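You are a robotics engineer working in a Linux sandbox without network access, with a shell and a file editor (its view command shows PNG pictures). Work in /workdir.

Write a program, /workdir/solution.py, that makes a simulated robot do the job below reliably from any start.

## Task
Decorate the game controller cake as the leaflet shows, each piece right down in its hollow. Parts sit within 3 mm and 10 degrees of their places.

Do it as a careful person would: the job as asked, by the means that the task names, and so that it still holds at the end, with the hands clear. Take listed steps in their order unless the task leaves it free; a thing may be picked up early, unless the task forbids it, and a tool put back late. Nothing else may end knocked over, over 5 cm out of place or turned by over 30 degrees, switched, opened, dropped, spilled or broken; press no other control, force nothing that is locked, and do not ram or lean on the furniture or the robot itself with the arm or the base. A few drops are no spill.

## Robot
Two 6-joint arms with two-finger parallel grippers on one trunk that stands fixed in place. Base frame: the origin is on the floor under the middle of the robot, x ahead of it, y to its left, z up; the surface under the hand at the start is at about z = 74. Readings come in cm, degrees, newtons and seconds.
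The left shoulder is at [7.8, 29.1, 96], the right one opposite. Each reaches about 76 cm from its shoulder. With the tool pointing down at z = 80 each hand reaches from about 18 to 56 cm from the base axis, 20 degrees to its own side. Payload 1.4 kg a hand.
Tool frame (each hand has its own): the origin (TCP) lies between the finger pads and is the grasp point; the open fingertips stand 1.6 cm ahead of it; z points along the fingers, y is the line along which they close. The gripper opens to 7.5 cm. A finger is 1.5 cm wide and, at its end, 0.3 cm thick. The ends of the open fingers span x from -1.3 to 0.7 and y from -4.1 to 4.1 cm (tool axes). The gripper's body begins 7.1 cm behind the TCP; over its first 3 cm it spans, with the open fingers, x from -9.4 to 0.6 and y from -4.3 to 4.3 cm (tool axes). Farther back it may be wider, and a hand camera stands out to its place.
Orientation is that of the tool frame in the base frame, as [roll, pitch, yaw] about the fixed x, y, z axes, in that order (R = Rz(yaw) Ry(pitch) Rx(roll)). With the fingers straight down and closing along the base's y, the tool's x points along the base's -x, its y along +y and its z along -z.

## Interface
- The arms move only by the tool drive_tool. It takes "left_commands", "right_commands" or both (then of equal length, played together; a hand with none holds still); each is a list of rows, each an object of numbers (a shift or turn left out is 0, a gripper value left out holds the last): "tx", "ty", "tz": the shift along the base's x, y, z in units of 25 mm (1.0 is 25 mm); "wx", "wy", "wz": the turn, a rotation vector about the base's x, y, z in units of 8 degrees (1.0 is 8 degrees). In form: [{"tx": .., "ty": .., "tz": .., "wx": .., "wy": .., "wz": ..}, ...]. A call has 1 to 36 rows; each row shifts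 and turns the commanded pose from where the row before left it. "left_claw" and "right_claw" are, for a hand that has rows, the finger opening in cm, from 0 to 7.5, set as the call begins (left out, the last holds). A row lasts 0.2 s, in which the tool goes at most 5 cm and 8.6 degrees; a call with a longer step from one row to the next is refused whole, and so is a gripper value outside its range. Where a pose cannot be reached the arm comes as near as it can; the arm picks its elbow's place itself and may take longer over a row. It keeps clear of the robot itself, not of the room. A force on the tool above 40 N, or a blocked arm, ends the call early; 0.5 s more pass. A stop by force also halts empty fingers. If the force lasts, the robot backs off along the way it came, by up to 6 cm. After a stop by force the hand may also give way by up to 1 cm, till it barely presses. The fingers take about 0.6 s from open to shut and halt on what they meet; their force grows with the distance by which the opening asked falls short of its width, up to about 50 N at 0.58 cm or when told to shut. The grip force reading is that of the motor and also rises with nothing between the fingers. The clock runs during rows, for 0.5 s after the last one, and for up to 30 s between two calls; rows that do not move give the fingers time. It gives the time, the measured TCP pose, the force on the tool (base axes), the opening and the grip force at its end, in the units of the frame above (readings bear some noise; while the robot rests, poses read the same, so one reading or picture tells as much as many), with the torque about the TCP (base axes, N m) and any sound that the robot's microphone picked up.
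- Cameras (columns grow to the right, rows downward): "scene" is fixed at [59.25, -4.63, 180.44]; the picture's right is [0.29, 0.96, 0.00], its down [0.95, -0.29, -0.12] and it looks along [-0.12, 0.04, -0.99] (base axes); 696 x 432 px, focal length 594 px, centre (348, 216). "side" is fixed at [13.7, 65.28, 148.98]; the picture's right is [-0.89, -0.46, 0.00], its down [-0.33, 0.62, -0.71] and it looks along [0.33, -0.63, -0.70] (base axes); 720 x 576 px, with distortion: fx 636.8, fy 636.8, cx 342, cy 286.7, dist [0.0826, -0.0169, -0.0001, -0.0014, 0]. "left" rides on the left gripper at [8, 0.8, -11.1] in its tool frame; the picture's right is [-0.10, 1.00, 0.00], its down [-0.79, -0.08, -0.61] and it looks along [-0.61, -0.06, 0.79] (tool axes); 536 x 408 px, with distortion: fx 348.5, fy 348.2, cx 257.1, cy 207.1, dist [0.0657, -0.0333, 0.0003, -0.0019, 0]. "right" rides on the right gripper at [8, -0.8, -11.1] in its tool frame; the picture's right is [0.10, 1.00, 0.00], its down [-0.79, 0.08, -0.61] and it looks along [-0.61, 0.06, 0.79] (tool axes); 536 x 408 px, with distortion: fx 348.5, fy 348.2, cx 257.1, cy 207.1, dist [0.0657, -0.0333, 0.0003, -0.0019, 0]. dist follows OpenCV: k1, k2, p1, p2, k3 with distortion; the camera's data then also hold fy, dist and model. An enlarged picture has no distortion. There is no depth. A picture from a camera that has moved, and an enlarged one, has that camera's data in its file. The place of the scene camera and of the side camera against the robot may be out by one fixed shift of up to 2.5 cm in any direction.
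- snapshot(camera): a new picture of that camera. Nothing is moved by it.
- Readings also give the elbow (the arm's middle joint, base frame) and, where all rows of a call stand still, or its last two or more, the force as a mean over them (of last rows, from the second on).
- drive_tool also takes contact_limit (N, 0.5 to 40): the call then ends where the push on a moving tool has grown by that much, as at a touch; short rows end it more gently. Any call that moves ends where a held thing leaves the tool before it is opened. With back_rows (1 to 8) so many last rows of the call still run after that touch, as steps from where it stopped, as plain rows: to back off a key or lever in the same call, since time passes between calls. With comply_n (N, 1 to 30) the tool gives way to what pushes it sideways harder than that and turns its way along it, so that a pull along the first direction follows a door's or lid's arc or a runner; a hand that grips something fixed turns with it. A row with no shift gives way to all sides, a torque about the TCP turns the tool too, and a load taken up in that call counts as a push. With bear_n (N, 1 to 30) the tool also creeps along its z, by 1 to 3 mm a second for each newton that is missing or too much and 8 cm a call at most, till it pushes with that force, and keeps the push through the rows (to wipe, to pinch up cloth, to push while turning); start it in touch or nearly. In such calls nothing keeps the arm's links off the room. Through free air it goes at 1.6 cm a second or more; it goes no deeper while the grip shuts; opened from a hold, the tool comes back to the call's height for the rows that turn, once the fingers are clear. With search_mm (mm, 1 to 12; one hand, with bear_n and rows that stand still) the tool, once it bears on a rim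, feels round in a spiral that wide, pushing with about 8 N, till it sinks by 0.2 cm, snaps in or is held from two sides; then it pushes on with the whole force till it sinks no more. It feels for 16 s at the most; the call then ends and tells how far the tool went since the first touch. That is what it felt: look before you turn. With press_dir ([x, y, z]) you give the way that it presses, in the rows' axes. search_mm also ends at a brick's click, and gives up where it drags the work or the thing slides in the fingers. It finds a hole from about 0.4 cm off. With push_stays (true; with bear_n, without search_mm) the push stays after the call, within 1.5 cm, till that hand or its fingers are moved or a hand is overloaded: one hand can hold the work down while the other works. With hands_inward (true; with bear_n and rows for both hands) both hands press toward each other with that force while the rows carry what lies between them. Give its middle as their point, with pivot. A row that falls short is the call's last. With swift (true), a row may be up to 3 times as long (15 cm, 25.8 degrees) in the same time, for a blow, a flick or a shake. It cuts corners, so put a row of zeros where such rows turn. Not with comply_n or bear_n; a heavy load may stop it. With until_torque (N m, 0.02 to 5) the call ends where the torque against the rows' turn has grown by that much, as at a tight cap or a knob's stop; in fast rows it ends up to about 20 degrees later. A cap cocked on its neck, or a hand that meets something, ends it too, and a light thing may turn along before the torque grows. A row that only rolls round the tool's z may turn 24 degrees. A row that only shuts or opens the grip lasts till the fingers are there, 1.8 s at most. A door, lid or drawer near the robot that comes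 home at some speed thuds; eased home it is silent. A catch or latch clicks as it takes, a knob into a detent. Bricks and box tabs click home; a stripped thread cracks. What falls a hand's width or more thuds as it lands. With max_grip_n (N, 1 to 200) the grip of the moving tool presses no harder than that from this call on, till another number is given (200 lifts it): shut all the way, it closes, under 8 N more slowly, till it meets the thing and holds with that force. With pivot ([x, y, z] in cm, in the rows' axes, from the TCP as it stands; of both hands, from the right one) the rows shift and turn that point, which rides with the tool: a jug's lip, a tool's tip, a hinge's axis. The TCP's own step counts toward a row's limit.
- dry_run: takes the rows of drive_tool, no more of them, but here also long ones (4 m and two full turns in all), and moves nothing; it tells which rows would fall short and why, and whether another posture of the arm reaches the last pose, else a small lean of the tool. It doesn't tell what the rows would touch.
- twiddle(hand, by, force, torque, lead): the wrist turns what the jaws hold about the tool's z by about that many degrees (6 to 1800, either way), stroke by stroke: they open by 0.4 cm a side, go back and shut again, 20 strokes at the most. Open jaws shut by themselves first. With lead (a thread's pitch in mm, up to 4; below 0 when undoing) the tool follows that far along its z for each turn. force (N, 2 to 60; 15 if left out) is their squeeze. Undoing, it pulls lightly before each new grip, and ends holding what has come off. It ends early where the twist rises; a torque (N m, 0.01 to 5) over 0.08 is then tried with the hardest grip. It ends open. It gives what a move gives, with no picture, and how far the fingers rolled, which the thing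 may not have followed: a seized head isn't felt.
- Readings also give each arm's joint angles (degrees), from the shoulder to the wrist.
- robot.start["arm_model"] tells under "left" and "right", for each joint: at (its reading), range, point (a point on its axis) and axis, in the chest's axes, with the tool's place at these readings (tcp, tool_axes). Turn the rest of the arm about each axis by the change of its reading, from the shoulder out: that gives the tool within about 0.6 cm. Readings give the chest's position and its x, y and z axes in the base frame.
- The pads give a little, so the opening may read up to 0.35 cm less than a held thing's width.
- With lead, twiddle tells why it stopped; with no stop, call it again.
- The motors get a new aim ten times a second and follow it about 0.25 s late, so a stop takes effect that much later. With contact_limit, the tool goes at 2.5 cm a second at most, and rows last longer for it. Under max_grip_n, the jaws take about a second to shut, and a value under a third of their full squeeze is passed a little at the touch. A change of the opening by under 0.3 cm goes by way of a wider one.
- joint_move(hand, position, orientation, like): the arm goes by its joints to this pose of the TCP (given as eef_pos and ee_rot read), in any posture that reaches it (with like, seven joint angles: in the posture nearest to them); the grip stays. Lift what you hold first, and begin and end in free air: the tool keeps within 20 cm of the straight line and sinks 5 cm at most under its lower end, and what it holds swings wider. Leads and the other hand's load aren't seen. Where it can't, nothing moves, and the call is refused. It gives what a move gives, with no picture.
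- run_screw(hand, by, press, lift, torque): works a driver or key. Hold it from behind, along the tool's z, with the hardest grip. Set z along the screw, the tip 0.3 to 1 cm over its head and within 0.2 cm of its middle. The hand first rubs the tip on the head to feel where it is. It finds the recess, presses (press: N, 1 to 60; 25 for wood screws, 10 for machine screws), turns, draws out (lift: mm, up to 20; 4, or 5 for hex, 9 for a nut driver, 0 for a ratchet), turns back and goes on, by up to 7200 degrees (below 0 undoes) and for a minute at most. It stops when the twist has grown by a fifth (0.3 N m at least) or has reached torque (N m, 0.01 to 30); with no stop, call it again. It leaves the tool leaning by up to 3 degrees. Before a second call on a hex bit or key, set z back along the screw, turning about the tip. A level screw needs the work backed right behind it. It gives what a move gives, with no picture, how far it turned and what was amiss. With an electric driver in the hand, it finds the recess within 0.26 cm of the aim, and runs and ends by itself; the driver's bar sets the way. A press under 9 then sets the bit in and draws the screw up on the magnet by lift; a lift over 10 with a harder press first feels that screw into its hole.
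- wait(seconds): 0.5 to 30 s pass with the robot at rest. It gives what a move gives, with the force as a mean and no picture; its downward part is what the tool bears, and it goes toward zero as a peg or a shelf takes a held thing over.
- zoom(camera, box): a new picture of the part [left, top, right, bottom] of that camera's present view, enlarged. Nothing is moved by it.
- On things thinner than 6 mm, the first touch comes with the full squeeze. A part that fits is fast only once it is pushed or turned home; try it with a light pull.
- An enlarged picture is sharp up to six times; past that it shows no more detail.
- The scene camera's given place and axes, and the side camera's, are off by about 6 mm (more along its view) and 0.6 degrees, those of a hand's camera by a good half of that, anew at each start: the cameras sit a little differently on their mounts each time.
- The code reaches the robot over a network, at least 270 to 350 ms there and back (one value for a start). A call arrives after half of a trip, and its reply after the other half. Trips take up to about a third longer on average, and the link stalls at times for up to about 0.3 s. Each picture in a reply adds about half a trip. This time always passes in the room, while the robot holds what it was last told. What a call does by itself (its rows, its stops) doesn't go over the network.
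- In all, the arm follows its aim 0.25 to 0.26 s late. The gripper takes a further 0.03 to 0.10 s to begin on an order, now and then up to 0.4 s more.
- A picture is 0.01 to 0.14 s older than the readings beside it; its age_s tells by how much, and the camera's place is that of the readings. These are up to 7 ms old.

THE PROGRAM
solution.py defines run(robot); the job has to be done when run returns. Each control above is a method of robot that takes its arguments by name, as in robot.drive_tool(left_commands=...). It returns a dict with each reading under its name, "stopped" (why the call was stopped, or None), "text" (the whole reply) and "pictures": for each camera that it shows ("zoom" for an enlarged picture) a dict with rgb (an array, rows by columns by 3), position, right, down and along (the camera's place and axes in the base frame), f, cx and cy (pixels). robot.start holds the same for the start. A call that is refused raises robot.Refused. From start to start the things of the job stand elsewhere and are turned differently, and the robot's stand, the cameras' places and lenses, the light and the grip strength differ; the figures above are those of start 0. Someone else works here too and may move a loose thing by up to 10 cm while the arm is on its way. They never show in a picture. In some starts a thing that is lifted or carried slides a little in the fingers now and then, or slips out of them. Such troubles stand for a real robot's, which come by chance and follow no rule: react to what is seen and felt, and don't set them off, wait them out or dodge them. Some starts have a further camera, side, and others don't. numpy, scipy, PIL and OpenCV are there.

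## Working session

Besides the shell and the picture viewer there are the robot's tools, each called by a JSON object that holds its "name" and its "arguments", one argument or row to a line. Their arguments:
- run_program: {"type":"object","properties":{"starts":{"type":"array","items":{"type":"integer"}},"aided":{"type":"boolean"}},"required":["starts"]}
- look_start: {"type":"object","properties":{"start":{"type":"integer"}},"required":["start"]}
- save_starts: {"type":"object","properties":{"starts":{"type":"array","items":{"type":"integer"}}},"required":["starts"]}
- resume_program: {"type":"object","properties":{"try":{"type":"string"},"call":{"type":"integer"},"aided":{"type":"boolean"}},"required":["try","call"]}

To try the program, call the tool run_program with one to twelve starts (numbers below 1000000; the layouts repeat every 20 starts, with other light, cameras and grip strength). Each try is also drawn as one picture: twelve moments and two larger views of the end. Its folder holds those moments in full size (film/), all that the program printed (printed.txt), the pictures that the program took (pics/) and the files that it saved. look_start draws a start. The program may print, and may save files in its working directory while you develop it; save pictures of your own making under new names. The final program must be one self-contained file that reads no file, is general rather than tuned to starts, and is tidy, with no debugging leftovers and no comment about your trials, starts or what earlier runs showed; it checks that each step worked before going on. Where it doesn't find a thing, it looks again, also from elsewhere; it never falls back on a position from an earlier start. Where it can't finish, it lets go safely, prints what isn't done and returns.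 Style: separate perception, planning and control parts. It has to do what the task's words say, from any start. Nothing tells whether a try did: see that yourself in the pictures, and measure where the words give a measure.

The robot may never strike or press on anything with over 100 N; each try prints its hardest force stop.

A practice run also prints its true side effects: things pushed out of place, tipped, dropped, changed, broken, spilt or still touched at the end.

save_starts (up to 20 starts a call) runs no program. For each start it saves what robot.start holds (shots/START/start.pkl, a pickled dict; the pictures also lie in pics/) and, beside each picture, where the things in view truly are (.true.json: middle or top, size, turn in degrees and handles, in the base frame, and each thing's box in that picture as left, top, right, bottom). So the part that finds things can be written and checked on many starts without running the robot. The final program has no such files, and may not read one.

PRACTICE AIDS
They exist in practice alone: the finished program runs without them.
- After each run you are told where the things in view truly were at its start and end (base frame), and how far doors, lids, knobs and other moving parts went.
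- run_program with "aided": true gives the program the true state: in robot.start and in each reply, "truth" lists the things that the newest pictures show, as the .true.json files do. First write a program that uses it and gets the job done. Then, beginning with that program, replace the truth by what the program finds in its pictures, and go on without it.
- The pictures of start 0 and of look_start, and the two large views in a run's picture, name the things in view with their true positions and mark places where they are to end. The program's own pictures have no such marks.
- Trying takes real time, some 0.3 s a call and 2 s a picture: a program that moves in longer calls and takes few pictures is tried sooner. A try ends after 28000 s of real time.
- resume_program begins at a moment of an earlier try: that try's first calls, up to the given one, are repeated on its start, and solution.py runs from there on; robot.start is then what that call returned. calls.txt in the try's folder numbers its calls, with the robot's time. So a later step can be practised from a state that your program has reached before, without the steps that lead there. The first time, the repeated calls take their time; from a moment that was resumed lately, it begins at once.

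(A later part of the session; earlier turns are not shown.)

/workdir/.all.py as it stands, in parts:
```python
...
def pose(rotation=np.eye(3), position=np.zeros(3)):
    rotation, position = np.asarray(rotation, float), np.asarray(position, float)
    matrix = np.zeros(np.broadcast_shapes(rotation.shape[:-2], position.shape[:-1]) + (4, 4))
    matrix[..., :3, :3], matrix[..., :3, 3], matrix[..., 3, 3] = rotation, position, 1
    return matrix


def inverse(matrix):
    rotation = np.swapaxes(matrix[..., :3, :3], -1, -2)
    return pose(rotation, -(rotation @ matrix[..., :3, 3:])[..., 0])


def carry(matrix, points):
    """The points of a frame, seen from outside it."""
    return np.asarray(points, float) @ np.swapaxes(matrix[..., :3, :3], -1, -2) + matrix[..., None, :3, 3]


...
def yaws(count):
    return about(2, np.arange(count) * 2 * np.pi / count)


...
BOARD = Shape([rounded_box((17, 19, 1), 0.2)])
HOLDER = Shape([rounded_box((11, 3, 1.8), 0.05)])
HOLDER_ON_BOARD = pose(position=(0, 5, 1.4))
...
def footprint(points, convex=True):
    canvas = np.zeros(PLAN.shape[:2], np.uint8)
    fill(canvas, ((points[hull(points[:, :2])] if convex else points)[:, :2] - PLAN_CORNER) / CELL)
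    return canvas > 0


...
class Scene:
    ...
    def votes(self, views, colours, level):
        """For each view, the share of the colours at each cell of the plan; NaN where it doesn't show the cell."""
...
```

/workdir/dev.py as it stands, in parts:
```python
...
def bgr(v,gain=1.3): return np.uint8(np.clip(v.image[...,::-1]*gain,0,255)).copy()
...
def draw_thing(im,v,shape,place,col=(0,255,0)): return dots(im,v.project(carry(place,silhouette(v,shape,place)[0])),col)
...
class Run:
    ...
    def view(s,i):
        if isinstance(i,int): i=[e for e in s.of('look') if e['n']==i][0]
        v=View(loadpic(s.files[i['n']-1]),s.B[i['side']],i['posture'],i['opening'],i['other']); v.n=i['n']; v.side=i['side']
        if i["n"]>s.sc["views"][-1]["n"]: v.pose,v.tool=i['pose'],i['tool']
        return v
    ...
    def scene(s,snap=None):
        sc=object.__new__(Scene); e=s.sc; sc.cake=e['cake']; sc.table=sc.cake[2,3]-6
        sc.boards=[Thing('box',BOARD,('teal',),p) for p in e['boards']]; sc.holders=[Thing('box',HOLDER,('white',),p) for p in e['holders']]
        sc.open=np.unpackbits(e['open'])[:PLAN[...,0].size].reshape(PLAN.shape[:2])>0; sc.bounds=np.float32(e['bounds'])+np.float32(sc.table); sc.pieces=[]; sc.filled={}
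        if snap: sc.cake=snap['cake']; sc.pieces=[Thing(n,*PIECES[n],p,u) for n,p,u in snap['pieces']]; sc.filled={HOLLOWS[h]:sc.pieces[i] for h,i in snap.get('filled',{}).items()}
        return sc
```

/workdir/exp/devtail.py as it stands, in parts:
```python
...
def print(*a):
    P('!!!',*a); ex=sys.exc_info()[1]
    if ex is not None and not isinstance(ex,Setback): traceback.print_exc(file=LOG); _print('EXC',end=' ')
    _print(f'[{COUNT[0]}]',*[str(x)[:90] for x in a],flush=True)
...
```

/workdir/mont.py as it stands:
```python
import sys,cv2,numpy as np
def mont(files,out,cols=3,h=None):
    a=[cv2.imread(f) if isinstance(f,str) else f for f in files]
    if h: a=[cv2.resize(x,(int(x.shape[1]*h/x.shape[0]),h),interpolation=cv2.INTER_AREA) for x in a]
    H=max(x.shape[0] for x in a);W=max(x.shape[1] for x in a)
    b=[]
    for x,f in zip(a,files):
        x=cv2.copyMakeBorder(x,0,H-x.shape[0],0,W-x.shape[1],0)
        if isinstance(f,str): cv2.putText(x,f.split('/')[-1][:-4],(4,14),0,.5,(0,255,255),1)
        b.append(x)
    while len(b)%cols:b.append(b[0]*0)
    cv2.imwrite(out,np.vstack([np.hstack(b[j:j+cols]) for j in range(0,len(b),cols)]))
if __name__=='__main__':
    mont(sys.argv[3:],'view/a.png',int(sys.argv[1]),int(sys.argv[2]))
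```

```bash
cd /workdir; ls runs/025_start66 runs/025_start66/film; grep -E "MISSED|SHORT|DRY|STOPPED|SOUND|NO VIEW|SEARCH|FOLLOW|!!!|LAYOVER|UNCLEAR" runs/025_start*/log.txt | cut -c1-200; echo; grep -v "^[0-9]" /tmp/chain1.txt; tail -1 /tmp/chain1.txt; cp -r src data/src_r25
```

```text
runs/025_start66:
calls.txt
ev.pkl
film
film.png
log.txt
pics
printed.txt
solution.py

runs/025_start66/film:
00_0s.png
01_34s.png
02_88s.png
03_157s.png
04_199s.png
05_284s.png
06_355s.png
07_492s.png
08_614s.png
09_841s.png
10_986s.png
11_1103s.png
runs/025_start66/log.txt:[63|169] dest [36.   22.5  74.31] tilt 90 LAYOVER bend 105 lean 4
runs/025_start66/log.txt:[69|192] dest [31.5  -7.5  74.69] tilt 13 LAYOVER bend 115 lean 48
runs/025_start66/log.txt:[149|445] !!! All pieces are in place.
runs/025_start69/log.txt:[85|231] dest [36.75 -3.25 75.15] tilt 103 LAYOVER bend 85 lean 11
runs/025_start69/log.txt:[100|285] dest [36.75 -3.25 75.02] tilt 90 LAYOVER bend 89 lean 1
runs/025_start69/log.txt:[130|395] dest [35.75 46.5  75.61] tilt 89 LAYOVER bend 61 lean -38
runs/025_start69/log.txt:[155|478] !!! All pieces are in place.
runs/025_start73/log.txt:[78|207]   MISSED [-0.24 -0.25 -0.49]
runs/025_start73/log.txt:[127|361] DRY right right hand would fall short: row 10, 11 (row 10: the arm would meet the robot's body; short by 0.7 cm and 4.0 degrees; no clear posture reaches the last po
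runs/025_start73/log.txt:[127|361] DRY right right hand would fall short: row 9, 10, 11 (row 9: the arm would meet the robot's body; short by 0.6 cm and 4.0 degrees; no clear posture reaches the last 
runs/025_start73/log.txt:[127|361] DRY right right hand would fall short: row 12, 13, 14 (row 12: the arm would meet the robot's body; short by 0.4 cm and 2.0 degrees; no clear posture reaches the las
runs/025_start73/log.txt:[127|361] DRY right right hand would fall short: row 9, 10, 11, 12 (row 9: the arm would meet the robot's body; short by 0.5 cm and 3.0 degrees; no clear posture reaches the l
runs/025_start73/log.txt:[127|361] DRY right right hand would fall short: row 11, 12, 13 (row 11: the arm would meet the robot's body; short by 0.7 cm and 4.0 degrees; no clear posture reaches the las
runs/025_start73/log.txt:[127|361] DRY right right hand would fall short: row 14, 15, 16 (row 14: the arm would meet the robot's body; short by 0.8 cm and 4.0 degrees; no clear posture reaches the las
runs/025_start73/log.txt:[137|399] !!! All pieces are in place.
runs/025_start75/log.txt:[40|91] SEARCH stick [57.19 25.81 81.11]
runs/025_start75/log.txt:[120|334] dest [31.    0.   75.12] tilt 76 LAYOVER bend 111 lean 44
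runs/025_start75/log.txt:[145|419] !!! All pieces are in place.
runs/025_start77/log.txt:[67|173] dest [30.5  -7.   74.45] tilt 90 LAYOVER bend 96 lean 29
runs/025_start77/log.txt:[72|191] !!! bar: the bar is no longer where it was
runs/025_start77/log.txt:[73|195] SEARCH bar [30.83 -7.31 74.45]
runs/025_start77/log.txt:[79|213] dest [31.5   7.5  74.83] tilt 13 LAYOVER bend 116 lean 48
runs/025_start77/log.txt:[107|310] dest [31.5  7.5 74.8] tilt 0 LAYOVER bend 118 lean 50
runs/025_start77/log.txt:[161|482] !!! All pieces are in place.
runs/025_start79/log.txt:[56|138]   MISSED [-0.18 -0.04 -0.44]
runs/025_start79/log.txt:[89|229] dest [ 36.   -14.    74.64] tilt 90 LAYOVER bend 93 lean 3
runs/025_start79/log.txt:[106|287] dest [31.   -7.   74.77] tilt 103 LAYOVER bend 69 lean -22
runs/025_start79/log.txt:[153|437] !!! All pieces are in place.

   14 4 pink button [ 35.91 -42.44   0.99] tilt 90 NO WAY TO PICK []
/workdir/.all.py:1487: RuntimeWarning: invalid value encountered in arccos
  bend, lean = angles[:, 2] - kinematics.crank, np.arccos(-downs[which, grasp])
Traceback (most recent call last):
  File "/workdir/t44.py", line 58, in <module>
    run,sc,arms=layout(seed); n=[]
                ~~~~~~^^^^^^
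  File "/workdir/t44.py", line 20, in layout
    sc=R.scene(); g=sc.ground(); tray=distances_from(footprint(carry(sc.cake,TRAY))); hold=distances_from(footprint(sc.holders[0].parts()[0]))
                                                                                                                    ~~~~~~~~~~^^^
IndexError: list index out of range
IndexError: list index out of range
```

View /workdir/runs/025_start66/film.png

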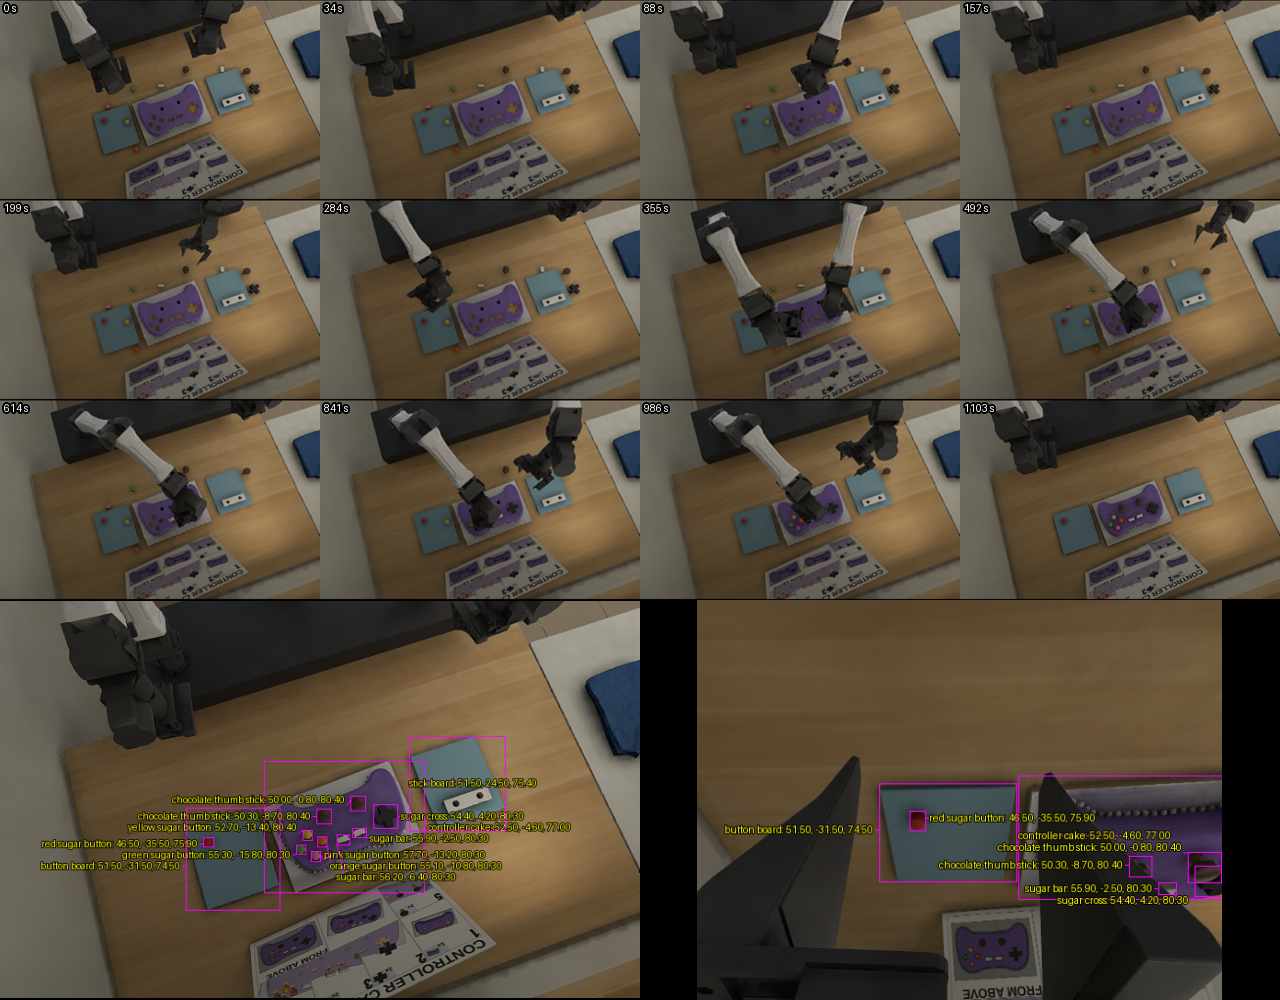

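```bash
cd /workdir; grep -H "\] cake " runs/02[2-5]_start*/log.txt; cat /tmp/chain1.txt | cut -c1-200 | tail -30; cat src/e_scene.py
```

```text
runs/022_start0/log.txt:[16|40] cake [53.14  1.5  79.66] -89.2 2 1
runs/022_start1/log.txt:[16|40] cake [51.99  3.36 79.8 ] 90.7 2 0
runs/022_start13/log.txt:[16|40] cake [40.96 -7.85 80.13] 12.9 2 1
runs/022_start15/log.txt:[16|40] cake [51.57  0.2  79.65] -88.0 2 1
runs/022_start17/log.txt:[16|40] cake [51.14  8.19 80.01] -88.3 2 1
runs/022_start19/log.txt:[16|40] cake [51.89 10.54 79.72] -90.9 2 1
runs/023_start42/log.txt:[20|48] cake [52.34 -3.36 79.83] -90.0 2 1
runs/023_start44/log.txt:[20|48] cake [ 45.75 -11.19  80.13] 168.9 2 1
runs/023_start54/log.txt:[20|48] cake [52.65  0.11 79.73] -88.6 2 1
runs/023_start56/log.txt:[20|48] cake [41.55  1.06 79.87] -80.6 2 1
runs/024_start43/log.txt:[20|48] cake [46.29  4.46 79.93] -178.3 2 1
runs/024_start45/log.txt:[20|48] cake [47.01  5.26 79.91] -90.4 2 1
runs/024_start46/log.txt:[20|48] cake [52.12 -5.03 79.75] -88.2 2 1
runs/024_start48/log.txt:[21|49] cake [51.02  7.27 79.9 ] -90.3 2 1
runs/024_start51/log.txt:[20|48] cake [52.31 -8.87 79.7 ] -90.2 2 1
runs/024_start52/log.txt:[20|48] cake [52.52 -6.67 80.2 ] -92.2 2 1
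runs/024_start54/log.txt:[20|48] cake [52.68  0.14 79.67] -88.6 2 1
runs/025_start66/log.txt:[20|48] cake [52.18 -5.11 79.71] -88.3 2 1
runs/025_start69/log.txt:[20|48] cake [40.23 13.07 80.03] 171.0 2 1
runs/025_start73/log.txt:[20|48] cake [41.14 -8.19 79.93] 12.7 2 1
runs/025_start75/log.txt:[20|48] cake [51.75  0.2  79.85] -88.0 2 1
runs/025_start77/log.txt:[20|48] cake [51.14  8.17 79.85] -88.4 2 1
runs/025_start79/log.txt:[20|48] cake [51.98 10.37 79.65] -91.4 2 1
11 022_start13 [1, 1, 1, 1, 2, 1, 1, 1, 1]
12 024_start43 [1, 1, 3, 1, 1, 1, 2, 1, 1]
13 024_start52 [1, 2, 1, 1, 1, 1, 1, 1, 2]
   14 4 pink button [ 35.91 -42.44   0.99] tilt 90 NO WAY TO PICK []
14 022_start13 [1, 1, 1, 1, 1, 0, 1, 1, 2]
15 024_start52 [1, 3, 2, 1, 2, 1, 1, 1, 1]
16 023_start56 [1, 1, 2, 1, 1, 1, 1, 1, 1]
17 024_start46 [1, 1, 1, 1, 1, 1, 1, 1, 1]
18 024_start52 [1, 1, 3, 1, 1, 1, 1, 1, 1]
19 024_start43 [1, 2, 1, 1, 1, 2, 1, 1, 1]
20 024_start52 [1, 2, 1, 1, 1, 1, 1, 1, 1]
21 022_start17 [1, 1, 1, 1, 1, 1, 1, 1, 2]
22 024_start48 [1, 1, 1, 1, 1, 1, 2, 1, 1]
23 022_start0 [1, 2, 1, 2, 1, 1, 2, 1, 1]
24 023_start42 [1, 2, 1, 1, 1, 2, 1, 1, 1]
25 023_start56 [1, 2, 2, 1, 1, 1, 1, 1, 1]
26 024_start51 [1, 3, 2, 1, 1, 2, 2, 2, 1]
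27 022_start0 [1, 2, 1, 1, 1, 1, 1, 1, 1]
/workdir/.all.py:1487: RuntimeWarning: invalid value encountered in arccos
  bend, lean = angles[:, 2] - kinematics.crank, np.arccos(-downs[which, grasp])
28 024_start45 [1, 1, 2, 1, 3, 1, 1, 2, 1]
29 024_start52 [1, 1, 1, 1, 1, 2, 1, 1, 1]
Traceback (most recent call last):
  File "/workdir/t44.py", line 58, in <module>
    run,sc,arms=layout(seed); n=[]
                ~~~~~~^^^^^^
  File "/workdir/t44.py", line 20, in layout
    sc=R.scene(); g=sc.ground(); tray=distances_from(footprint(carry(sc.cake,TRAY))); hold=distances_from(footprint(sc.holders[0].parts()[0]))
                                                                                                                    ~~~~~~~~~~^^^
IndexError: list index out of range

# =====================================================================================================================
# Perception, third part: the table, what stands on it, and where the pieces lie.
# =====================================================================================================================

CELL, PLAN_CORNER = 0.25, np.array([5.0, -80.0])
PLAN = PLAN_CORNER + CELL * np.stack(np.meshgrid(np.arange(340), np.arange(640)), -1)  # rows along y, columns along x


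def cells(points):
    """Index into a plan for points."""
    index = np.clip(np.rint((np.nan_to_num(points[..., :2]) - PLAN_CORNER) / CELL), 0, np.array(PLAN.shape[1::-1]) - 1)
    return index[..., 1].astype(int), index[..., 0].astype(int)


def at_level(level):
    return np.dstack([PLAN, level + np.zeros(PLAN.shape[:2])])


def footprint(points, convex=True):
    canvas = np.zeros(PLAN.shape[:2], np.uint8)
    fill(canvas, ((points[hull(points[:, :2])] if convex else points)[:, :2] - PLAN_CORNER) / CELL)
    return canvas > 0


def distances_from(region):
    return cv2.distanceTransform(np.uint8(~region), cv2.DIST_L2, 5) * CELL


def grown(region, margin):
    """A region of the plan with a margin added, or taken off where that is negative."""
    return distances_from(region) <= margin if margin > 0 else distances_from(~region) > -margin


def patches(region):
    """The connected patches of a region, largest first."""
    count, labels, stats, _ = cv2.connectedComponentsWithStats(np.uint8(region))
    return (labels == label for label in 1 + np.argsort(-stats[1:count, cv2.CC_STAT_AREA]))


def clipped(points, normal, limit):
    """Points whose hull is the part of the given hull that lies short of a plane."""
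    depth = points @ normal - limit
    near, far = depth <= 0, depth > 0
    part = depth[near, None] / (depth[near, None] - depth[far])
    return np.r_[points[near], (points[near, None] + part[..., None] * (points[far] - points[near, None])).reshape(-1, 3)]


class Scene:
    """The cake, the boards, the room's bounds and the pieces, as last seen."""

    def __init__(self, cake, views):
        self.cake, self.table = cake, cake[2, 3] - CAKE_HEIGHT
        self.boards, self.holders, self.pieces = [], [], []
        self.filled = {}  # for each hollow that is done, its piece
        self.find_boards(views)
        self.find_holders(views)
        self.find_bounds(views)

    def votes(self, views, colours, level):
        """For each view, the share of the colours at each cell of the plan; NaN where it doesn't show the cell."""
        found = []
        for view in views:
            pixels = view.project(at_level(level))
            shown = view.shows(pixels, view.covered | view.mask([carry(self.cake, CAKE_BODY)]))
            found.append(np.where(shown, sampled(view.share(colours), pixels), np.nan))
        return np.array(found)

    def fit_box(self, views, shape, colours, start):
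        box, middle = Thing("box", shape, (colours,), start), start[:3, 3]
        sights = [Sight(view, self.hidden(view, middle, middle[2]), 0.15) for view in views
                  if view.shows(view.project(middle), view.covered)]
        if sights:
            box.pose = fit_thing(box, start, sights, firmness([0.5, 0.5, 0.02], np.array([0.02, 0.02, 3]) * DEG), 0.7).place
        return box

    def find_boards(self, views):
        teal = np.nansum(self.votes(views, "teal", self.table + BOARD.size[2]) - 0.5, 0) > 0
        for patch in itertools.islice(patches(grown(grown(teal, -0.6), 0.6)), 4):
            middle, sides, angle = cv2.minAreaRect(np.float32(PLAN[patch]))
            if min(sides) > 10 and max(sides) < 25:
                rotation = about(2, (angle + 90 * (sides[0] > sides[1])) * DEG)
                self.boards.append(self.fit_box(views, BOARD, "teal", pose(rotation, np.r_[middle, self.table + BOARD.size[2] / 2])))

    def find_holders(self, views):
        white = np.nansum(self.votes(views, "white", self.table + BOARD.size[2] + HOLDER.size[2]) - 0.5, 0) > 0
        for board in self.boards:
            starts = board.pose @ pose(yaws(4)) @ HOLDER_ON_BOARD
            covers = [white[footprint(carry(start, HOLDER.points))].mean() for start in starts]
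            if max(covers) > 0.45:
                self.holders.append(self.fit_box(views, HOLDER, "white", starts[np.argmax(covers)]))

    def find_bounds(self, views):
        """Finds the open table. Whatever is beyond it is taken to rise: steeply ahead, where the leaflet leans."""
        votes = self.votes(views, "wood tan teal brown orange pink green yellow red", self.table)
        clear = grown(footprint(carry(self.cake, TRAY)), 0.7) | (np.nan_to_num(votes).max(0) > 0.6)
        for board in self.boards:
            clear |= footprint(board.parts()[0])
        clear = next(patches(grown(grown(clear, -0.7), 0.7)))
        clear = ndimage.binary_fill_holes(grown(grown(clear, 1.5), -1.5))
        known = clear | grown(grown(~clear & np.isfinite(votes).any(0), -1), 1)
        self.open = grown(clear, -0.5) & (PLAN[..., 0] < 82) & (np.abs(PLAN[..., 1]) < 75)
        clear = clear[tuple(ndimage.distance_transform_edt(~known, return_distances=False, return_indices=True))]
        clear |= (PLAN[..., 0] < 25) & (np.abs(PLAN[..., 1]) < 45)
        behind = PLAN[..., 0] - np.maximum.accumulate(np.where(clear, PLAN[..., 0], -100), 1)
        self.bounds = np.float32(self.table + np.minimum(1.5 * behind, 100))

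    def fixtures(self):
        """Convex parts of what isn't to be moved."""
        return [carry(self.cake, CAKE_BODY), carry(self.cake, TRAY)] + [box.parts()[0] for box in self.boards + self.holders]

    def ground(self):
        """Heights of all but the pieces."""
        heights, top = self.bounds.copy(), footprint(carry(self.cake, CAKE_TOP), False)
        layers = [(footprint(part), part[:, 2].max()) for part in self.fixtures()[1:] + [BEAM]]
        layers += [(grown(top, 1.2), self.table + 2.2), (grown(top, 0.4), self.cake[2, 3])]
        for region, height in layers:
            heights[region] = np.maximum(heights[region], height)
        return heights

    def floors(self):
        """Heights to which a piece can sink, where the holders and the cake count as hollow."""
        heights = self.ground()
        for holder in self.holders:
            heights[grown(footprint(holder.parts()[0]), 0.3)] = holder.parts()[0][:, 2].min()
        for hollow in HOLLOWS:
            heights[footprint(carry(self.cake, hollow.rim_points()))] = self.cake[2, 3] - hollow.depth
        return heights

    def heights(self, without=None):
        heights = self.ground()
        for part in (part for piece in self.pieces if piece is not without for part in piece.parts()):
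            region = footprint(part)
            heights[region] = np.maximum(heights[region], part[:, 2].max())
        return heights

    def sunk_below(self, floor):
        """The level below which a piece on this floor may be hidden in a hollow."""
        return floor + 0.15 if floor > self.cake[2, 3] - 0.1 else -np.inf

    def overlooked(self, view):
        """The cells of the plan on which the view would show a piece."""
        ground = self.ground()
        pixels, cake = view.project(at_level(ground)), view.mask([carry(self.cake, CAKE_BODY)], 0.5)
        return grown(view.shows(pixels, view.covered) & (view.shows(pixels, cake) | (ground > self.cake[2, 3] - 1)), -1.5)

    def hidden(self, view, point, floor, without=None, other_arm=True):
        """What covers, in a view, a thing that stands at this point on this level."""
        away = unit((point - view.pose[:3, 3]) * [1, 1, 0])
        parts = self.fixtures() + [part for piece in self.pieces if piece is not without for part in piece.parts()]
        parts = [clipped(part, away, point @ away) for part in parts if part[:, 2].max() > floor + 0.5]
        return (view.covered if other_arm else view.gripper) | view.mask([part for part in parts if len(part) > 2], 0.1)

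    def sight(self, view, piece, floor, doubt=0.001, depth_doubt=0.0):
        """A sight of a piece that lies at its pose on this floor."""
        return Sight(view, self.hidden(view, piece.pose[:3, 3], floor, piece), doubt, depth_doubt, self.sunk_below(floor))

    def sightline(self, view, pixels, lift):
        """Where the rays through pixels first come within `lift` of the ground."""
        levels = self.table + np.array([CAKE_HEIGHT, BOARD.size[2] + HOLDER.size[2], BOARD.size[2], TRAY_HEIGHT, 0])
        ground, points = self.ground(), view.on_level(pixels, levels[-1] + lift)
        for level in levels[-2::-1]:
            higher = view.on_level(pixels, level + lift)
            points = np.where((np.abs(ground[cells(higher)] - level) < 0.05)[:, None], higher, points)
        return points

    def lookalikes(self, view, name):
        """Where a view shows what is known and may be taken for the named piece."""
        known = view.mask([part for piece in self.pieces if piece.sure and piece.name == name for part in piece.parts()], 0.2)
        if name in ("bar", "cross"):
            known |= view.mask([carry(self.cake, TRAY)], 0.2) & ~view.mask([carry(self.cake, CAKE_TOP)])
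            known |= view.mask([holder.parts()[0] for holder in self.holders], 0.2)
        return known

    def blotches(self, view, name, scale):
        """Middles, areas and lengths, in pixels, of what has the named piece's colour and isn't known to be something else."""
        region = np.uint8((view.share(PIECES[name][1][0]) > 0.5) & ~view.covered & ~self.lookalikes(view, name))
        _, _, stats, middles = cv2.connectedComponentsWithStats(cv2.morphologyEx(region, cv2.MORPH_OPEN, disc(0.3 * scale)))
        return middles[1:], stats[1:, cv2.CC_STAT_AREA], stats[1:, 2:4].max(1)

    def spot(self, view, name):
        """Places at which the view shows something like the named piece, each with a score from 0 to 1."""
        shape = PIECES[name][0]
        middles, areas, lengths = self.blotches(view, name, view.scale(view.on_level(view.size / 2, self.table)))
        if not len(middles):
            return []
        places = self.sightline(view, middles, shape.size[2] / 2 + shape.parts[0][:, 2].mean())
        scales = view.scale(places)
        scores = np.exp(-np.log(areas / scales ** 2 / shape.area()) ** 2 / 0.6)
        scores *= self.open[cells(places)] * (lengths / scales < 2 * shape.radius + 2.5)
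        return [(place, score) for place, score in zip(places, scores) if score > 0.08]

    def pick_out(self, view, name, near, reach):
        """The pixel of what looks most like the named piece within `reach` of a place; None if nothing does."""
        scale = view.scale(near)
        middles, areas, _ = self.blotches(view, name, scale)
        misses = np.linalg.norm(middles - view.project(near), axis=1) / scale
        costs = np.log(areas / scale ** 2 / PIECES[name][0].area()) ** 2 + (misses / reach) ** 2 + 100 * (misses > reach)
        return middles[np.argmin(costs)] if len(costs) and costs.min() < 4 else None

    def candidates(self, views, name):
        """Places where the views agree that the named piece may be, the likeliest first."""
        spots, found = [spot for view in views for spot in self.spot(view, name)], []
        while spots:
            places, scores = (np.array(column) for column in zip(*spots))
            near = np.linalg.norm(places[:, None, :2] - places[:, :2], axis=2) < 2.2
            group = near[np.argmax(near @ scores)]
            found.append((np.average(places[group], 0, scores[group]), scores[group].sum()))
            spots = [spot for spot, taken in zip(spots, group) if not taken]
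        return found


def raising(axis):
    """The shortest turn that makes an axis point up."""
    way = np.cross(axis, EZ)
    return turn((unit(way) if way.any() else EX) * angle_between(axis, EZ))


def apart(shape, first, second):
    """The angle between orientations of a shape, where those that look the same count as one."""
    if shape.round:
        return angle_between(first[..., 2], second[..., 2])
    traces = np.einsum("...ij,sij->...s", np.swapaxes(first, -1, -2) @ second, shape.alike)
    return np.arccos(np.clip((traces.max(-1) - 1) / 2, -1, 1))


def distinct(shape, rotations, angle):
    """Indices of those orientations that differ from all that were kept before them."""
    kept = []
    for index, rotation in enumerate(rotations):
        if not kept or apart(shape, rotations[kept], rotation).min() > angle:
            kept.append(index)
    return kept


@cache
def attitudes(shape):
    """Orientations in which a piece may lie, and those in which it may lean."""
    resting = np.concatenate([yaws(24) @ raising(rest) for rest in shape.rests])
    leaning = turn(24 * DEG * yaws(6)[:, :, 0])[:, None] @ resting
    rotations = np.r_[resting, leaning.reshape(-1, 3, 3)]
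    return (resting[distinct(shape, resting, 10 * DEG)],
            rotations[[index for index in distinct(shape, rotations, 21 * DEG) if index >= len(resting)]])


def nearest_rest(shape, rotation):
    """The resting orientation nearest to this one, its number among the shape's rests, and the angle to it."""
    if shape.round:
        level = unit(rotation[2] * [1, 1, 0] + 1e-9 * EX)
        ups = np.array([[rest[0] * level + rest[2] * EZ] for rest in shape.rests])
    else:
        ups = np.array([shape.alike @ rest for rest in shape.rests])
    rest, which = np.unravel_index(np.argmax(ups @ rotation[2]), ups.shape[:2])
    return raising(rotation @ ups[rest, which]) @ rotation, rest, angle_between(ups[rest, which], rotation[2])


class Patch:
    """The surroundings of a piece in a view, shrunk, for trying many poses of it quickly."""

    DETAIL = 14  # pixels to the cm

    def __init__(self, view, hidden, thing, place, reach):
        self.view, self.thing, self.middle, self.shrink = view, thing, view.project(place), self.DETAIL / view.scale(place)
        self.inner, self.outer = (int(self.DETAIL * (1.25 * thing.shape.radius + extra)) for extra in (0, reach))
        steps = np.arange(-self.outer, self.outer + 1) / self.shrink
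        grid = self.middle + np.stack(np.meshgrid(steps, steps), -1)
        shares = {name: view.share(name) + 0.5 * (name == "tan") * view.share("wood") for name in thing.colours}
        self.gains = {name: np.float32((sampled(share, grid) - 0.5) * view.shows(grid, hidden) - 0.02) for name, share in shares.items()}

    def match(self, place):
        """How well the shape, turned as at this place, covers its colours at best, and the pixel of its middle there."""
        middle, scores = self.view.project(place[:3, 3]), 0
        canvas = np.full((2 * self.inner + 1,) * 2, -1, np.int8)
        for part, name in zip(self.thing.shape.parts[::-1], self.thing.colours[::-1]):
            pixels = (self.view.project(carry(place, part)) - middle) * self.shrink + self.inner
            fill(canvas, pixels[hull(pixels)], list(self.gains).index(name))
        for index, gain in enumerate(self.gains.values()):
            scores = scores + cv2.matchTemplate(gain, np.float32(canvas == index), cv2.TM_CCORR)
        _, score, _, corner = cv2.minMaxLoc(scores)
        return score / self.DETAIL ** 2, self.middle + (np.array(corner) + self.inner - self.outer) / self.shrink


def meeting_point(views, pixels, guess):
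    """The point nearest to the rays through one pixel of each view, and to the guess where they leave it open."""
    across = [np.eye(3) - np.outer(ray, ray) for ray in map(View.rays, views, pixels)]
    pull = np.diag([1e-4, 1e-4, 0.004])
    return np.linalg.solve(sum(across) + pull, sum(a @ view.pose[:3, 3] for a, view in zip(across, views)) + pull @ guess)


class Footing:
    """Judges whether a piece could stay at a pose."""

    def __init__(self, scene):
        self.ground = scene.ground()
        self.high, self.low = cv2.dilate(self.ground, disc(0.5 / CELL)), cv2.erode(scene.floors(), disc(0.5 / CELL))

    def oddness(self, shape, place):
        """From 0 to about 0.4: how far it floats or is sunk in, and how far it leans with nothing to lean on."""
        points = carry(place, shape.points)
        high, low = self.high[cells(points)], self.low[cells(points)]
        adrift = max((points[:, 2] - high).min(), (low - points[:, 2]).max())
        leaning = min(nearest_rest(shape, place[:3, :3])[2] / (20 * DEG), 1)
        return np.clip(0.3 * (adrift - 0.35), 0, 0.3) + leaning * (0.04 if high.max() - low.min() > 0.5 else 0.12)


def locate(scene, thing, views, near, reach):
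    """Finds how a piece lies within `reach` of a place, from close views; the first of them counts as exact.

    Returns the fit, and whether it is clear that the piece lies in no other way.
    """
    shape, footing = thing.shape, Footing(scene)
    floor = footing.ground[cells(near)]
    sights = [Sight(view, scene.hidden(view, near, floor, thing), 0.001 if view is views[0] else 0.12, 0, scene.sunk_below(floor))
              for view in views]
    around = [Patch(sight.view, sight.hidden | scene.lookalikes(sight.view, thing.name), thing, near, reach) for sight in sights]

    def guess(rotation):
        scores, pixels = zip(*(patch.match(pose(rotation, near)) for patch in around))
        place = pose(rotation, meeting_point(views, pixels, np.r_[near[:2], floor + shape.drop(rotation)]))
        shown = np.array([slid(view, place, pixel - view.project(place[:3, 3]))[:3, 3] for view, pixel in zip(views, pixels)])
        score = sum(scores) / len(views) - np.sum((shown - place[:3, 3]) ** 2) - 2 * footing.oddness(shape, place)
        return score, pose(rotation, shown[0]), shown - shown[0]

    def merit(fit):
        return fit.support - footing.oddness(shape, fit.place) - 0.2 * np.sum(fit.drifts ** 2) / len(views)

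    fits = []
    for rotations in attitudes(shape):
        _, places, drifts = map(np.array, zip(*sorted(map(guess, rotations), key=lambda guessed: -guessed[0])[:30]))
        fits += [fit_thing(thing, places[index], sights, firmness(1, 12 * DEG), drifts=drifts[index])
                 for index in distinct(shape, places[:, :3, :3], 28 * DEG)[:4]]
    best = max(fits, key=merit)
    gaps = apart(shape, np.array([fit.place[:3, :3] for fit in fits]), best.place[:3, :3])
    clear = all(merit(fit) < merit(best) - 0.04 for fit, gap in zip(fits, gaps) if 25 * DEG < gap < 155 * DEG)
    if shape is BUTTON:
        evidence = sum(dome_evidence(sight, shifted(best.place, drift)) for sight, drift in zip(sights, best.drifts))
        best, clear = best if evidence > 0 else replace(best, place=best.place @ pose(OVER)), clear and abs(evidence) > 0.4
    return lay_down(thing, best, sights, footing.ground), clear


def dome_evidence(sight, place):
    """From -1 to 1: whether a button's dome is at the end where this pose has it. Only its flat end has a crisp edge."""
    view, (radius, _, end) = sight.view, BUTTON.points[0]
    toward = unit(carry(inverse(place), [view.pose[:3, 3]])[0])
    bearings = np.arctan2(toward[1], toward[0]) + np.linspace(-1.4, 1.4, 42)
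    rim = view.project(carry(place, about(2, bearings) @ [radius, 0, -end * np.sign(toward[2])]))
    across = unit(np.gradient(rim, axis=0)[:, ::-1] * [1, -1]) * view.scale(place[:3, 3])
    grid = (rim[:, None] + np.linspace(-0.4, 0.4, 41)[:, None] * across[:, None]).reshape(6, 7, 41, 2)
    shown = view.shows(grid[:, :, 15:26], sight.hidden).all((1, 2))
    if abs(toward[2]) < 0.35 or shown.sum() < 3 or view.scale(place[:3, 3]) < 25:
        return 0.0
    light = np.array([np.log(sampled(view.image.mean(-1) + 6, stretch)).mean(0) for stretch in grid[shown]])
    fine, coarse = (ndimage.gaussian_filter1d(light, sigma, 1, order=1) for sigma in (1, 2.5))
    crispness = np.median(np.abs(fine - coarse)[:, 15:26].max(1))
    return np.sign(toward[2]) * np.clip(np.log(0.011 / crispness), -1, 1)


def lay_down(thing, fit, sights, ground):
    """The fit set level on the ground under it, if the sights bear that out; else the fit as it is."""
    rotation, _, tilt = nearest_rest(thing.shape, fit.place[:3, :3])
    place = pose(rotation, fit.place[:3, 3])
    floors = np.unique(ground[footprint(carry(place, thing.shape.points))])
    gaps = place[2, 3] - thing.shape.drop(rotation) - floors
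    if tilt > 12 * DEG or not len(gaps):
        return fit
    gap = gaps[np.argmin(np.abs(gaps))]
    firm = firmness([1, 1, 0.07 if abs(gap) < 0.45 else 1], np.array([0.2, 0.2, 10]) * DEG)
    level = fit_thing(thing, place, sights, firm, 0.25, shifted(place, -gap * EZ), fit.drifts)
    return level if level.support > fit.support - 0.1 else fit


def refit(thing, start, sights, firm, reach, turn_axis):
    """Fits a thing that is expected at a pose, but may have shifted by up to `reach` and turned a little about an axis."""
    fit = fit_thing(thing, start, sights, firm)
    if min(fit.supports) > 0.7:
        return fit
    around, fits = [Patch(sight.view, sight.hidden, thing, start[:3, 3], reach) for sight in sights], [fit]
    for angle in (0, -15, 15):
        place = nudged(start, np.r_[0, 0, 0, angle * DEG * turn_axis])
        pixels = [patch.match(place)[1] for patch in around]
        place[:3, 3] = meeting_point([sight.view for sight in sights], pixels, start[:3, 3])
        fits.append(fit_thing(thing, place, sights, firm, prior=pose(start[:3, :3], place[:3, 3])))
    best = max(fits, key=lambda fit: fit.support)
    return best if best.support > fit.support + 0.04 else fit


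class Anchor:
    """Sets the views of one camera right by the cake, for as long as that camera moves little."""

    UNKNOWN = 0.35

    def __init__(self, scene):
        self.scene, self.move, self.doubt = scene, np.eye(4), self.UNKNOWN  # the move corrects what the arm reads

    def set_right(self, view):
        scene, level = self.scene, self.scene.cake[2, 3]
        view.move(self.move)
        parts = [clipped(part, -EZ, -level) for piece in scene.pieces for part in piece.parts() if part[:, 2].max() > level]
        hidden = view.mask(parts, 0.22) | view.covered
        seated = [(piece, scene.sight(view, piece, level), inverse(scene.cake) @ piece.pose) for piece in scene.filled.values()
                  if piece.shape is not STICK and view.shows(view.project(piece.pose[:3, 3]), view.covered)]
        fit, _ = fit_cake(view, scene.cake, hidden, firmness(self.doubt + 0.08, 0.5 * DEG), 0.2, seated)
        if fit.support < 0.75 or self.doubt == self.UNKNOWN:
            wide, _ = fit_cake(view, scene.cake, hidden, firmness(0.5, 0.7 * DEG), 1.2, seated)
            if wide.support > fit.support + 0.08 and wide.support * wide.seen > max(fit.support * fit.seen + 8, 25):
                fit = wide
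        if fit.support > 0.45 and fit.support * fit.seen > 18:
            step = scene.cake @ inverse(fit.place)
            view.move(step)
            self.move, self.doubt = step @ self.move, 0.01
        else:
            self.doubt = min(self.doubt + 0.05, self.UNKNOWN)
        return view


def lies_at(shape, place, seat, tolerance):
    return np.linalg.norm(place[:3, 3] - seat[:3, 3]) < tolerance and apart(shape, place[:3, :3], seat[:3, :3]) < 8 * DEG


def seated_pose(scene, piece, hollow, views):
    """The pose at which views, each with its doubt, show a piece right down in its hollow; None if they don't."""
    sights = [scene.sight(view, piece, scene.cake[2, 3], doubt, 0.2) for view, doubt in views]
    fit = fit_thing(piece, piece.pose, sights, firmness(0.3, 4 * DEG), 0.3)
    seat = scene.cake @ hollow.seat()
    if fit.support < 0.5 or not lies_at(piece.shape, fit.place, seat, 0.27):
        return None
    return shifted(seat, np.clip(fit.place[:3, 3] - seat[:3, 3], -0.07, 0.07) * [1, 1, 0])
```

```bash
cd /workdir; cat dev.py; ls runs/022_start1/pics | head -3; ls data; cat t37.py | head -40; grep -n "HOLDER" src/b_models.py
```

```text
import sys,glob,json,pickle,os,time
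exec(compile(''.join(open(f).read() for f in sorted(glob.glob('/workdir/src/[a-z]_*.py'))),'/workdir/.all.py','exec'))
open('/workdir/.all.py','w').write(''.join(open(f).read() for f in sorted(glob.glob('/workdir/src/[a-z]_*.py'))))
from mont import mont
np.set_printoptions(precision=2,suppress=True,linewidth=170)
def rd(r,h): return pose(Rotation.from_euler('xyz',r[h+'_ee_rot'],degrees=True).as_matrix(),r[h+'_eef_pos'])
def loadpic(f):
    p={k:(np.array(v) if isinstance(v,list) else v) for k,v in json.load(open(f[:-4]+'.json')).items()}
    p['rgb']=cv2.imread(f)[...,::-1].copy(); p['file']=f; return p
def campose(p):
    u,_,vt=np.linalg.svd(np.c_[p['right'],p['down'],p['along']]); return pose(u@vt,p['position'])
def picfiles(run):
    return sorted([f for f in glob.glob(run+'/pics/*.png') if not os.path.basename(f).startswith('000')],key=lambda f:int(os.path.basename(f).split('_')[0]))
def loadlog(run):
    L=pickle.load(open(run+'/log.pkl','rb')); fs=iter(picfiles(run))
    for e in L[1:]:
        for c,p in e[2].get('pictures',{}).items(): p['file']=next(fs)
    return L
SURVEYS=['data/s%d'%s for s in(29,24,33,35,37,39,20,25)]
def shots(run):
    L=loadlog(run); out=[]
    for name,kw,r,ex in L:
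        if name=='zoom':
            p=loadpic(r['pictures']['zoom']['file']); out.append(dict(ex['tag'],pic=p))
    return L[0][2],out
def bgr(v,gain=1.3): return np.uint8(np.clip(v.image[...,::-1]*gain,0,255)).copy()
def dots(im,px,col=(0,255,0),r=0):
    for p in px:
        if np.abs(p).max()<5000: cv2.circle(im,(int(round(p[0])),int(round(p[1]))),r,col,-1)
    return im
def draw_thing(im,v,shape,place,col=(0,255,0)): return dots(im,v.project(carry(place,silhouette(v,shape,place)[0])),col)
def draw_cake(im,v,cake,col=(0,255,0),hid=None,r=0): return dots(im,v.project(carry(cake,rim_edges(v,cake,v.gripper if hid is None else hid,2.5).points)),col,r)
PAL=dict(wood=(90,140,180),tan=(60,170,220),purple=(200,70,130),teal=(160,150,70),blue=(200,50,0),white=(255,255,255),black=(0,0,0),brown=(20,50,100),pink=(200,130,255),red=(0,0,255),orange=(0,130,255),yellow=(0,255,255),green=(0,200,0))
def classes(v): return np.uint8(sum(v.share(k)[...,None]*np.array(PAL[k]) for k in v.shares))
def load_views(run):
    st,S=shots(run); st['pictures']={h:loadpic(f'{run}/pics/000_{h}.png') for h in('left','right')} if os.path.exists(f'{run}/pics/000_left.json') else st['pictures']
    B={h:Body(h,st) for h in('left','right')}; V=[]
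    for s in S:
        b=B[s['side']]; q=b.kinematics.solve(campose(s['pic'])@inverse(b.given_mount))
        v=View(s['pic'],b,np.r_[q,s['slack']],s['opening']); v.tag=s['tag']; v.side=s['side']; V.append(v)
    return st,B,V
def load_cal(run):
    st,B,V=load_views(run)
    cake,c=pickle.load(open(run+'/cal.pkl','rb'))
    for h in B: B[h].mount,B[h].tint,B[h].errors=c[h]
    for v in V: v.update()
    tr=[t for t in st['truth'] if 'controller' in t['name']][0]
    W=cake@inverse(pose(about(2,tr['yaw']*DEG),np.array(tr['centre'])+[0,0,3]))  # true world -> my world
    return st,B,V,cake,W
class Run:
    def __init__(s,run):
        s.run=run; d=pickle.load(open(run+'/ev.pkl','rb')); s.events,s.moves,s.start=d['events'],d['moves'],d['start']; s.files=picfiles(run)
        st=dict(s.start); s.B={h:Body(h,st) for h in('left','right')}
        e=[e for k,e in s.events if k=='scene']
        if e:
            s.sc=e[0]
            for h,b in s.B.items(): b.mount,b.tint,b.errors=s.sc['bodies'][h]
    def of(s,kind): return [e for k,e in s.events if k==kind]
    def view(s,i):
        if isinstance(i,int): i=[e for e in s.of('look') if e['n']==i][0]
        v=View(loadpic(s.files[i['n']-1]),s.B[i['side']],i['posture'],i['opening'],i['other']); v.n=i['n']; v.side=i['side']
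        if i["n"]>s.sc["views"][-1]["n"]: v.pose,v.tool=i['pose'],i['tool']
        return v
    def sight(s,i):
        v=s.view(i['view']); return Sight(v,np.unpackbits(i['hidden'])[:v.gripper.size].reshape(v.gripper.shape)>0,i['doubt'],i['depth_doubt'],i['floor'])
    def scene(s,snap=None):
        sc=object.__new__(Scene); e=s.sc; sc.cake=e['cake']; sc.table=sc.cake[2,3]-6
        sc.boards=[Thing('box',BOARD,('teal',),p) for p in e['boards']]; sc.holders=[Thing('box',HOLDER,('white',),p) for p in e['holders']]
        sc.open=np.unpackbits(e['open'])[:PLAN[...,0].size].reshape(PLAN.shape[:2])>0; sc.bounds=np.float32(e['bounds'])+np.float32(sc.table); sc.pieces=[]; sc.filled={}
        if snap: sc.cake=snap['cake']; sc.pieces=[Thing(n,*PIECES[n],p,u) for n,p,u in snap['pieces']]; sc.filled={HOLLOWS[h]:sc.pieces[i] for h,i in snap.get('filled',{}).items()}
        return sc
000_left.json
000_left.png
000_right.json
close6
r16
s20
s24
s25
s29
s33
s35
s37
s39
src_ctx4
src_ctx5
src_r22
src_r23
src_r25
from dev import *
# replay the routes of recorded swings with the present planner; and the height errors at the ends of moves
class FakeArm(Arm):
    def __init__(s,side,body):
        s.side,s.body,s.kinematics=side,body,body.kinematics; s.slack=np.zeros(6); s.opening=7.5; s.piece=None; s.home=s.stance(18,5,24,5,5); s.read=s.home
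if __name__=='__main__':
  Z=[];N=[];t=time.time()
  for run in sys.argv[1:]:
    R=Run(run); A={h:FakeArm(h,R.B[h]) for h in R.B}; A['left'].other,A['right'].other=A['right'],A['left']
    P=Planner(R.scene())
    for m in R.moves:
        a=A[m['side']]; a.read=m['start']
        if m['by']=='swing' and m['n']>10:
            goal=m['corners'][-1]
            r=next(P.routes(a,goal),None)
            if r is None: print(run,m['n'],m['side'],'NO ROUTE',P.headroom(a,np.array([m['start'],goal])),len(m['corners']))
            else: N.append((len(m['corners']),len(r),len(path_along(m['start'],m['corners'],2*DEG)),len(path_along(m['start'],r,2*DEG))))
        if m['by'] in('swing','rise'): Z.append((a.body.tool(m['end'])[2,3]-a.body.tool(m['corners'][-1])[2,3],(m['end'][2]-a.kinematics.crank)/DEG,m['by']=='rise'))
        a.read=m['end']
  N=np.array(N);Z=np.array(Z); print(N.mean(0),np.bincount(N[:,1]),time.time()-t)
  for r in(0,1):
    for lo,hi in((0,30),(30,45),(45,70),(70,180)):
        z=Z[(Z[:,2]==r)&(Z[:,1]>=lo)&(Z[:,1]<hi),0]
        if len(z): print(r,lo,hi,len(z),'mean %.2f sd %.2f min %.2f'%(z.mean(),z.std(),z.min()))
71:HOLDER = Shape([rounded_box((11, 3, 1.8), 0.05)])
72:HOLDER_ON_BOARD = pose(position=(0, 5, 1.4))
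```

```bash
cd /workdir; cat > t45.py <<'E'
from dev import *
for run in sys.argv[1:]:
    R=Run(run); sc=R.scene(); V=[R.view(i) for i in R.sc['views']]
    vt=sc.votes(V,'white',sc.table+2.8); white=np.nansum(vt-.5,0)>0
    out=[]
    for b in sc.boards:
        st=b.pose@pose(yaws(4))@HOLDER_ON_BOARD
        out.append([round(float(white[footprint(carry(s,HOLDER.points))].mean()),2) for s in st])
    print(run,out,[b.pose[:2,3] for b in sc.boards],[(inverse(h.pose)@min(sc.boards,key=lambda b:np.linalg.norm(b.pose[:3,3]-h.pose[:3,3])).pose)[:3,3] for h in sc.holders])
    if len(sys.argv)==2:
        ims=[]
        for v in V:
            im=bgr(v)
            for b in sc.boards: draw_thing(im,v,BOARD,b.pose)
            ims.append(cv2.resize(im,None,fx=.6,fy=.6))
        cv2.imwrite('view/a.png',np.vstack([np.hstack(ims[i:i+4]) for i in range(0,len(ims)//4*4,4)]))
E
python t45.py runs/022_start1; python t45.py runs/025_start* runs/024_start*
```

```text
runs/022_start1 [[0.0, 0.0, 0.0, 0.0], [0.01, 0.2, 0.0, 0.0]] [array([ 50.88, -25.14]), array([44.19, 30.23])] []
runs/025_start66 [[0.0, 0.0, 0.0, 0.01], [0.0, 0.19, 0.98, 0.19]] [array([ 50.88, -32.07]), array([51.74, 24.23])] [array([ 0.06, -5.1 , -1.4 ])]
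runs/025_start69 [[0.0, 0.0, 0.0, 0.0], [0.02, 0.3, 0.96, 0.3]] [array([ 50.86, -17.64]), array([51.87, 38.86])] [array([-0.01, -5.03, -1.4 ])]
runs/025_start73 [[0.0, 0.0, 0.0, 0.0], [0.0, 0.31, 0.99, 0.2]] [array([ 51.04, -33.  ]), array([58.48, 24.51])] [array([-0.02, -5.21, -1.4 ])]
runs/025_start75 [[0.0, 0.0, 0.0, 0.01], [0.0, 0.25, 0.98, 0.19]] [array([ 52.35, -27.03]), array([51.65, 28.03])] [array([-0.11, -5.08, -1.4 ])]
runs/025_start77 [[0.0, 0.0, 0.0, 0.0], [0.0, 0.22, 0.76, 0.15]] [array([ 54.15, -19.41]), array([50.21, 36.77])] [array([-0.07, -5.06, -1.4 ])]
runs/025_start79 [[0.0, 0.0, 0.0, 0.0], [0.0, 0.23, 0.95, 0.14]] [array([ 52.24, -19.  ]), array([53.14, 38.09])] [array([-0.02, -5.  , -1.4 ])]
runs/024_start43 [[0.0, 0.0, 0.0, 0.0], [0.0, 0.28, 0.94, 0.18]] [array([ 51.16, -16.78]), array([51.34, 34.9 ])] [array([-0.06, -5.11, -1.4 ])]
runs/024_start45 [[0.0, 0.0, 0.0, 0.0], [0.0, 0.21, 0.99, 0.18]] [array([ 51.35, -21.42]), array([51.36, 34.81])] [array([-0.05, -5.12, -1.4 ])]
runs/024_start46 [[0.0, 0.0, 0.0, 0.0], [0.0, 0.19, 0.98, 0.17]] [array([ 50.84, -32.02]), array([51.69, 24.25])] [array([ 0.03, -5.05, -1.4 ])]
runs/024_start48 [[0.0, 0.0, 0.0, 0.0], [0.0, 0.24, 0.94, 0.13]] [array([ 51.16, -21.23]), array([50.7 , 34.95])] [array([-0.05, -5.16, -1.4 ])]
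runs/024_start51 [[0.0, 0.0, 0.0, 0.0], [0.0, 0.2, 0.98, 0.21]] [array([ 52.3 , -36.96]), array([52.49, 19.21])] [array([ 0.04, -5.09, -1.4 ])]
runs/024_start52 [[0.0, 0.0, 0.0, 0.01], [0.0, 0.21, 0.95, 0.18]] [array([ 52.09, -35.68]), array([51.33, 20.39])] [array([ 0.04, -5.03, -1.4 ])]
runs/024_start54 [[0.0, 0.0, 0.0, 0.0], [0.0, 0.27, 0.97, 0.18]] [array([ 51.78, -27.31]), array([52.88, 29.02])] [array([-0.03, -5.16, -1.4 ])]
```

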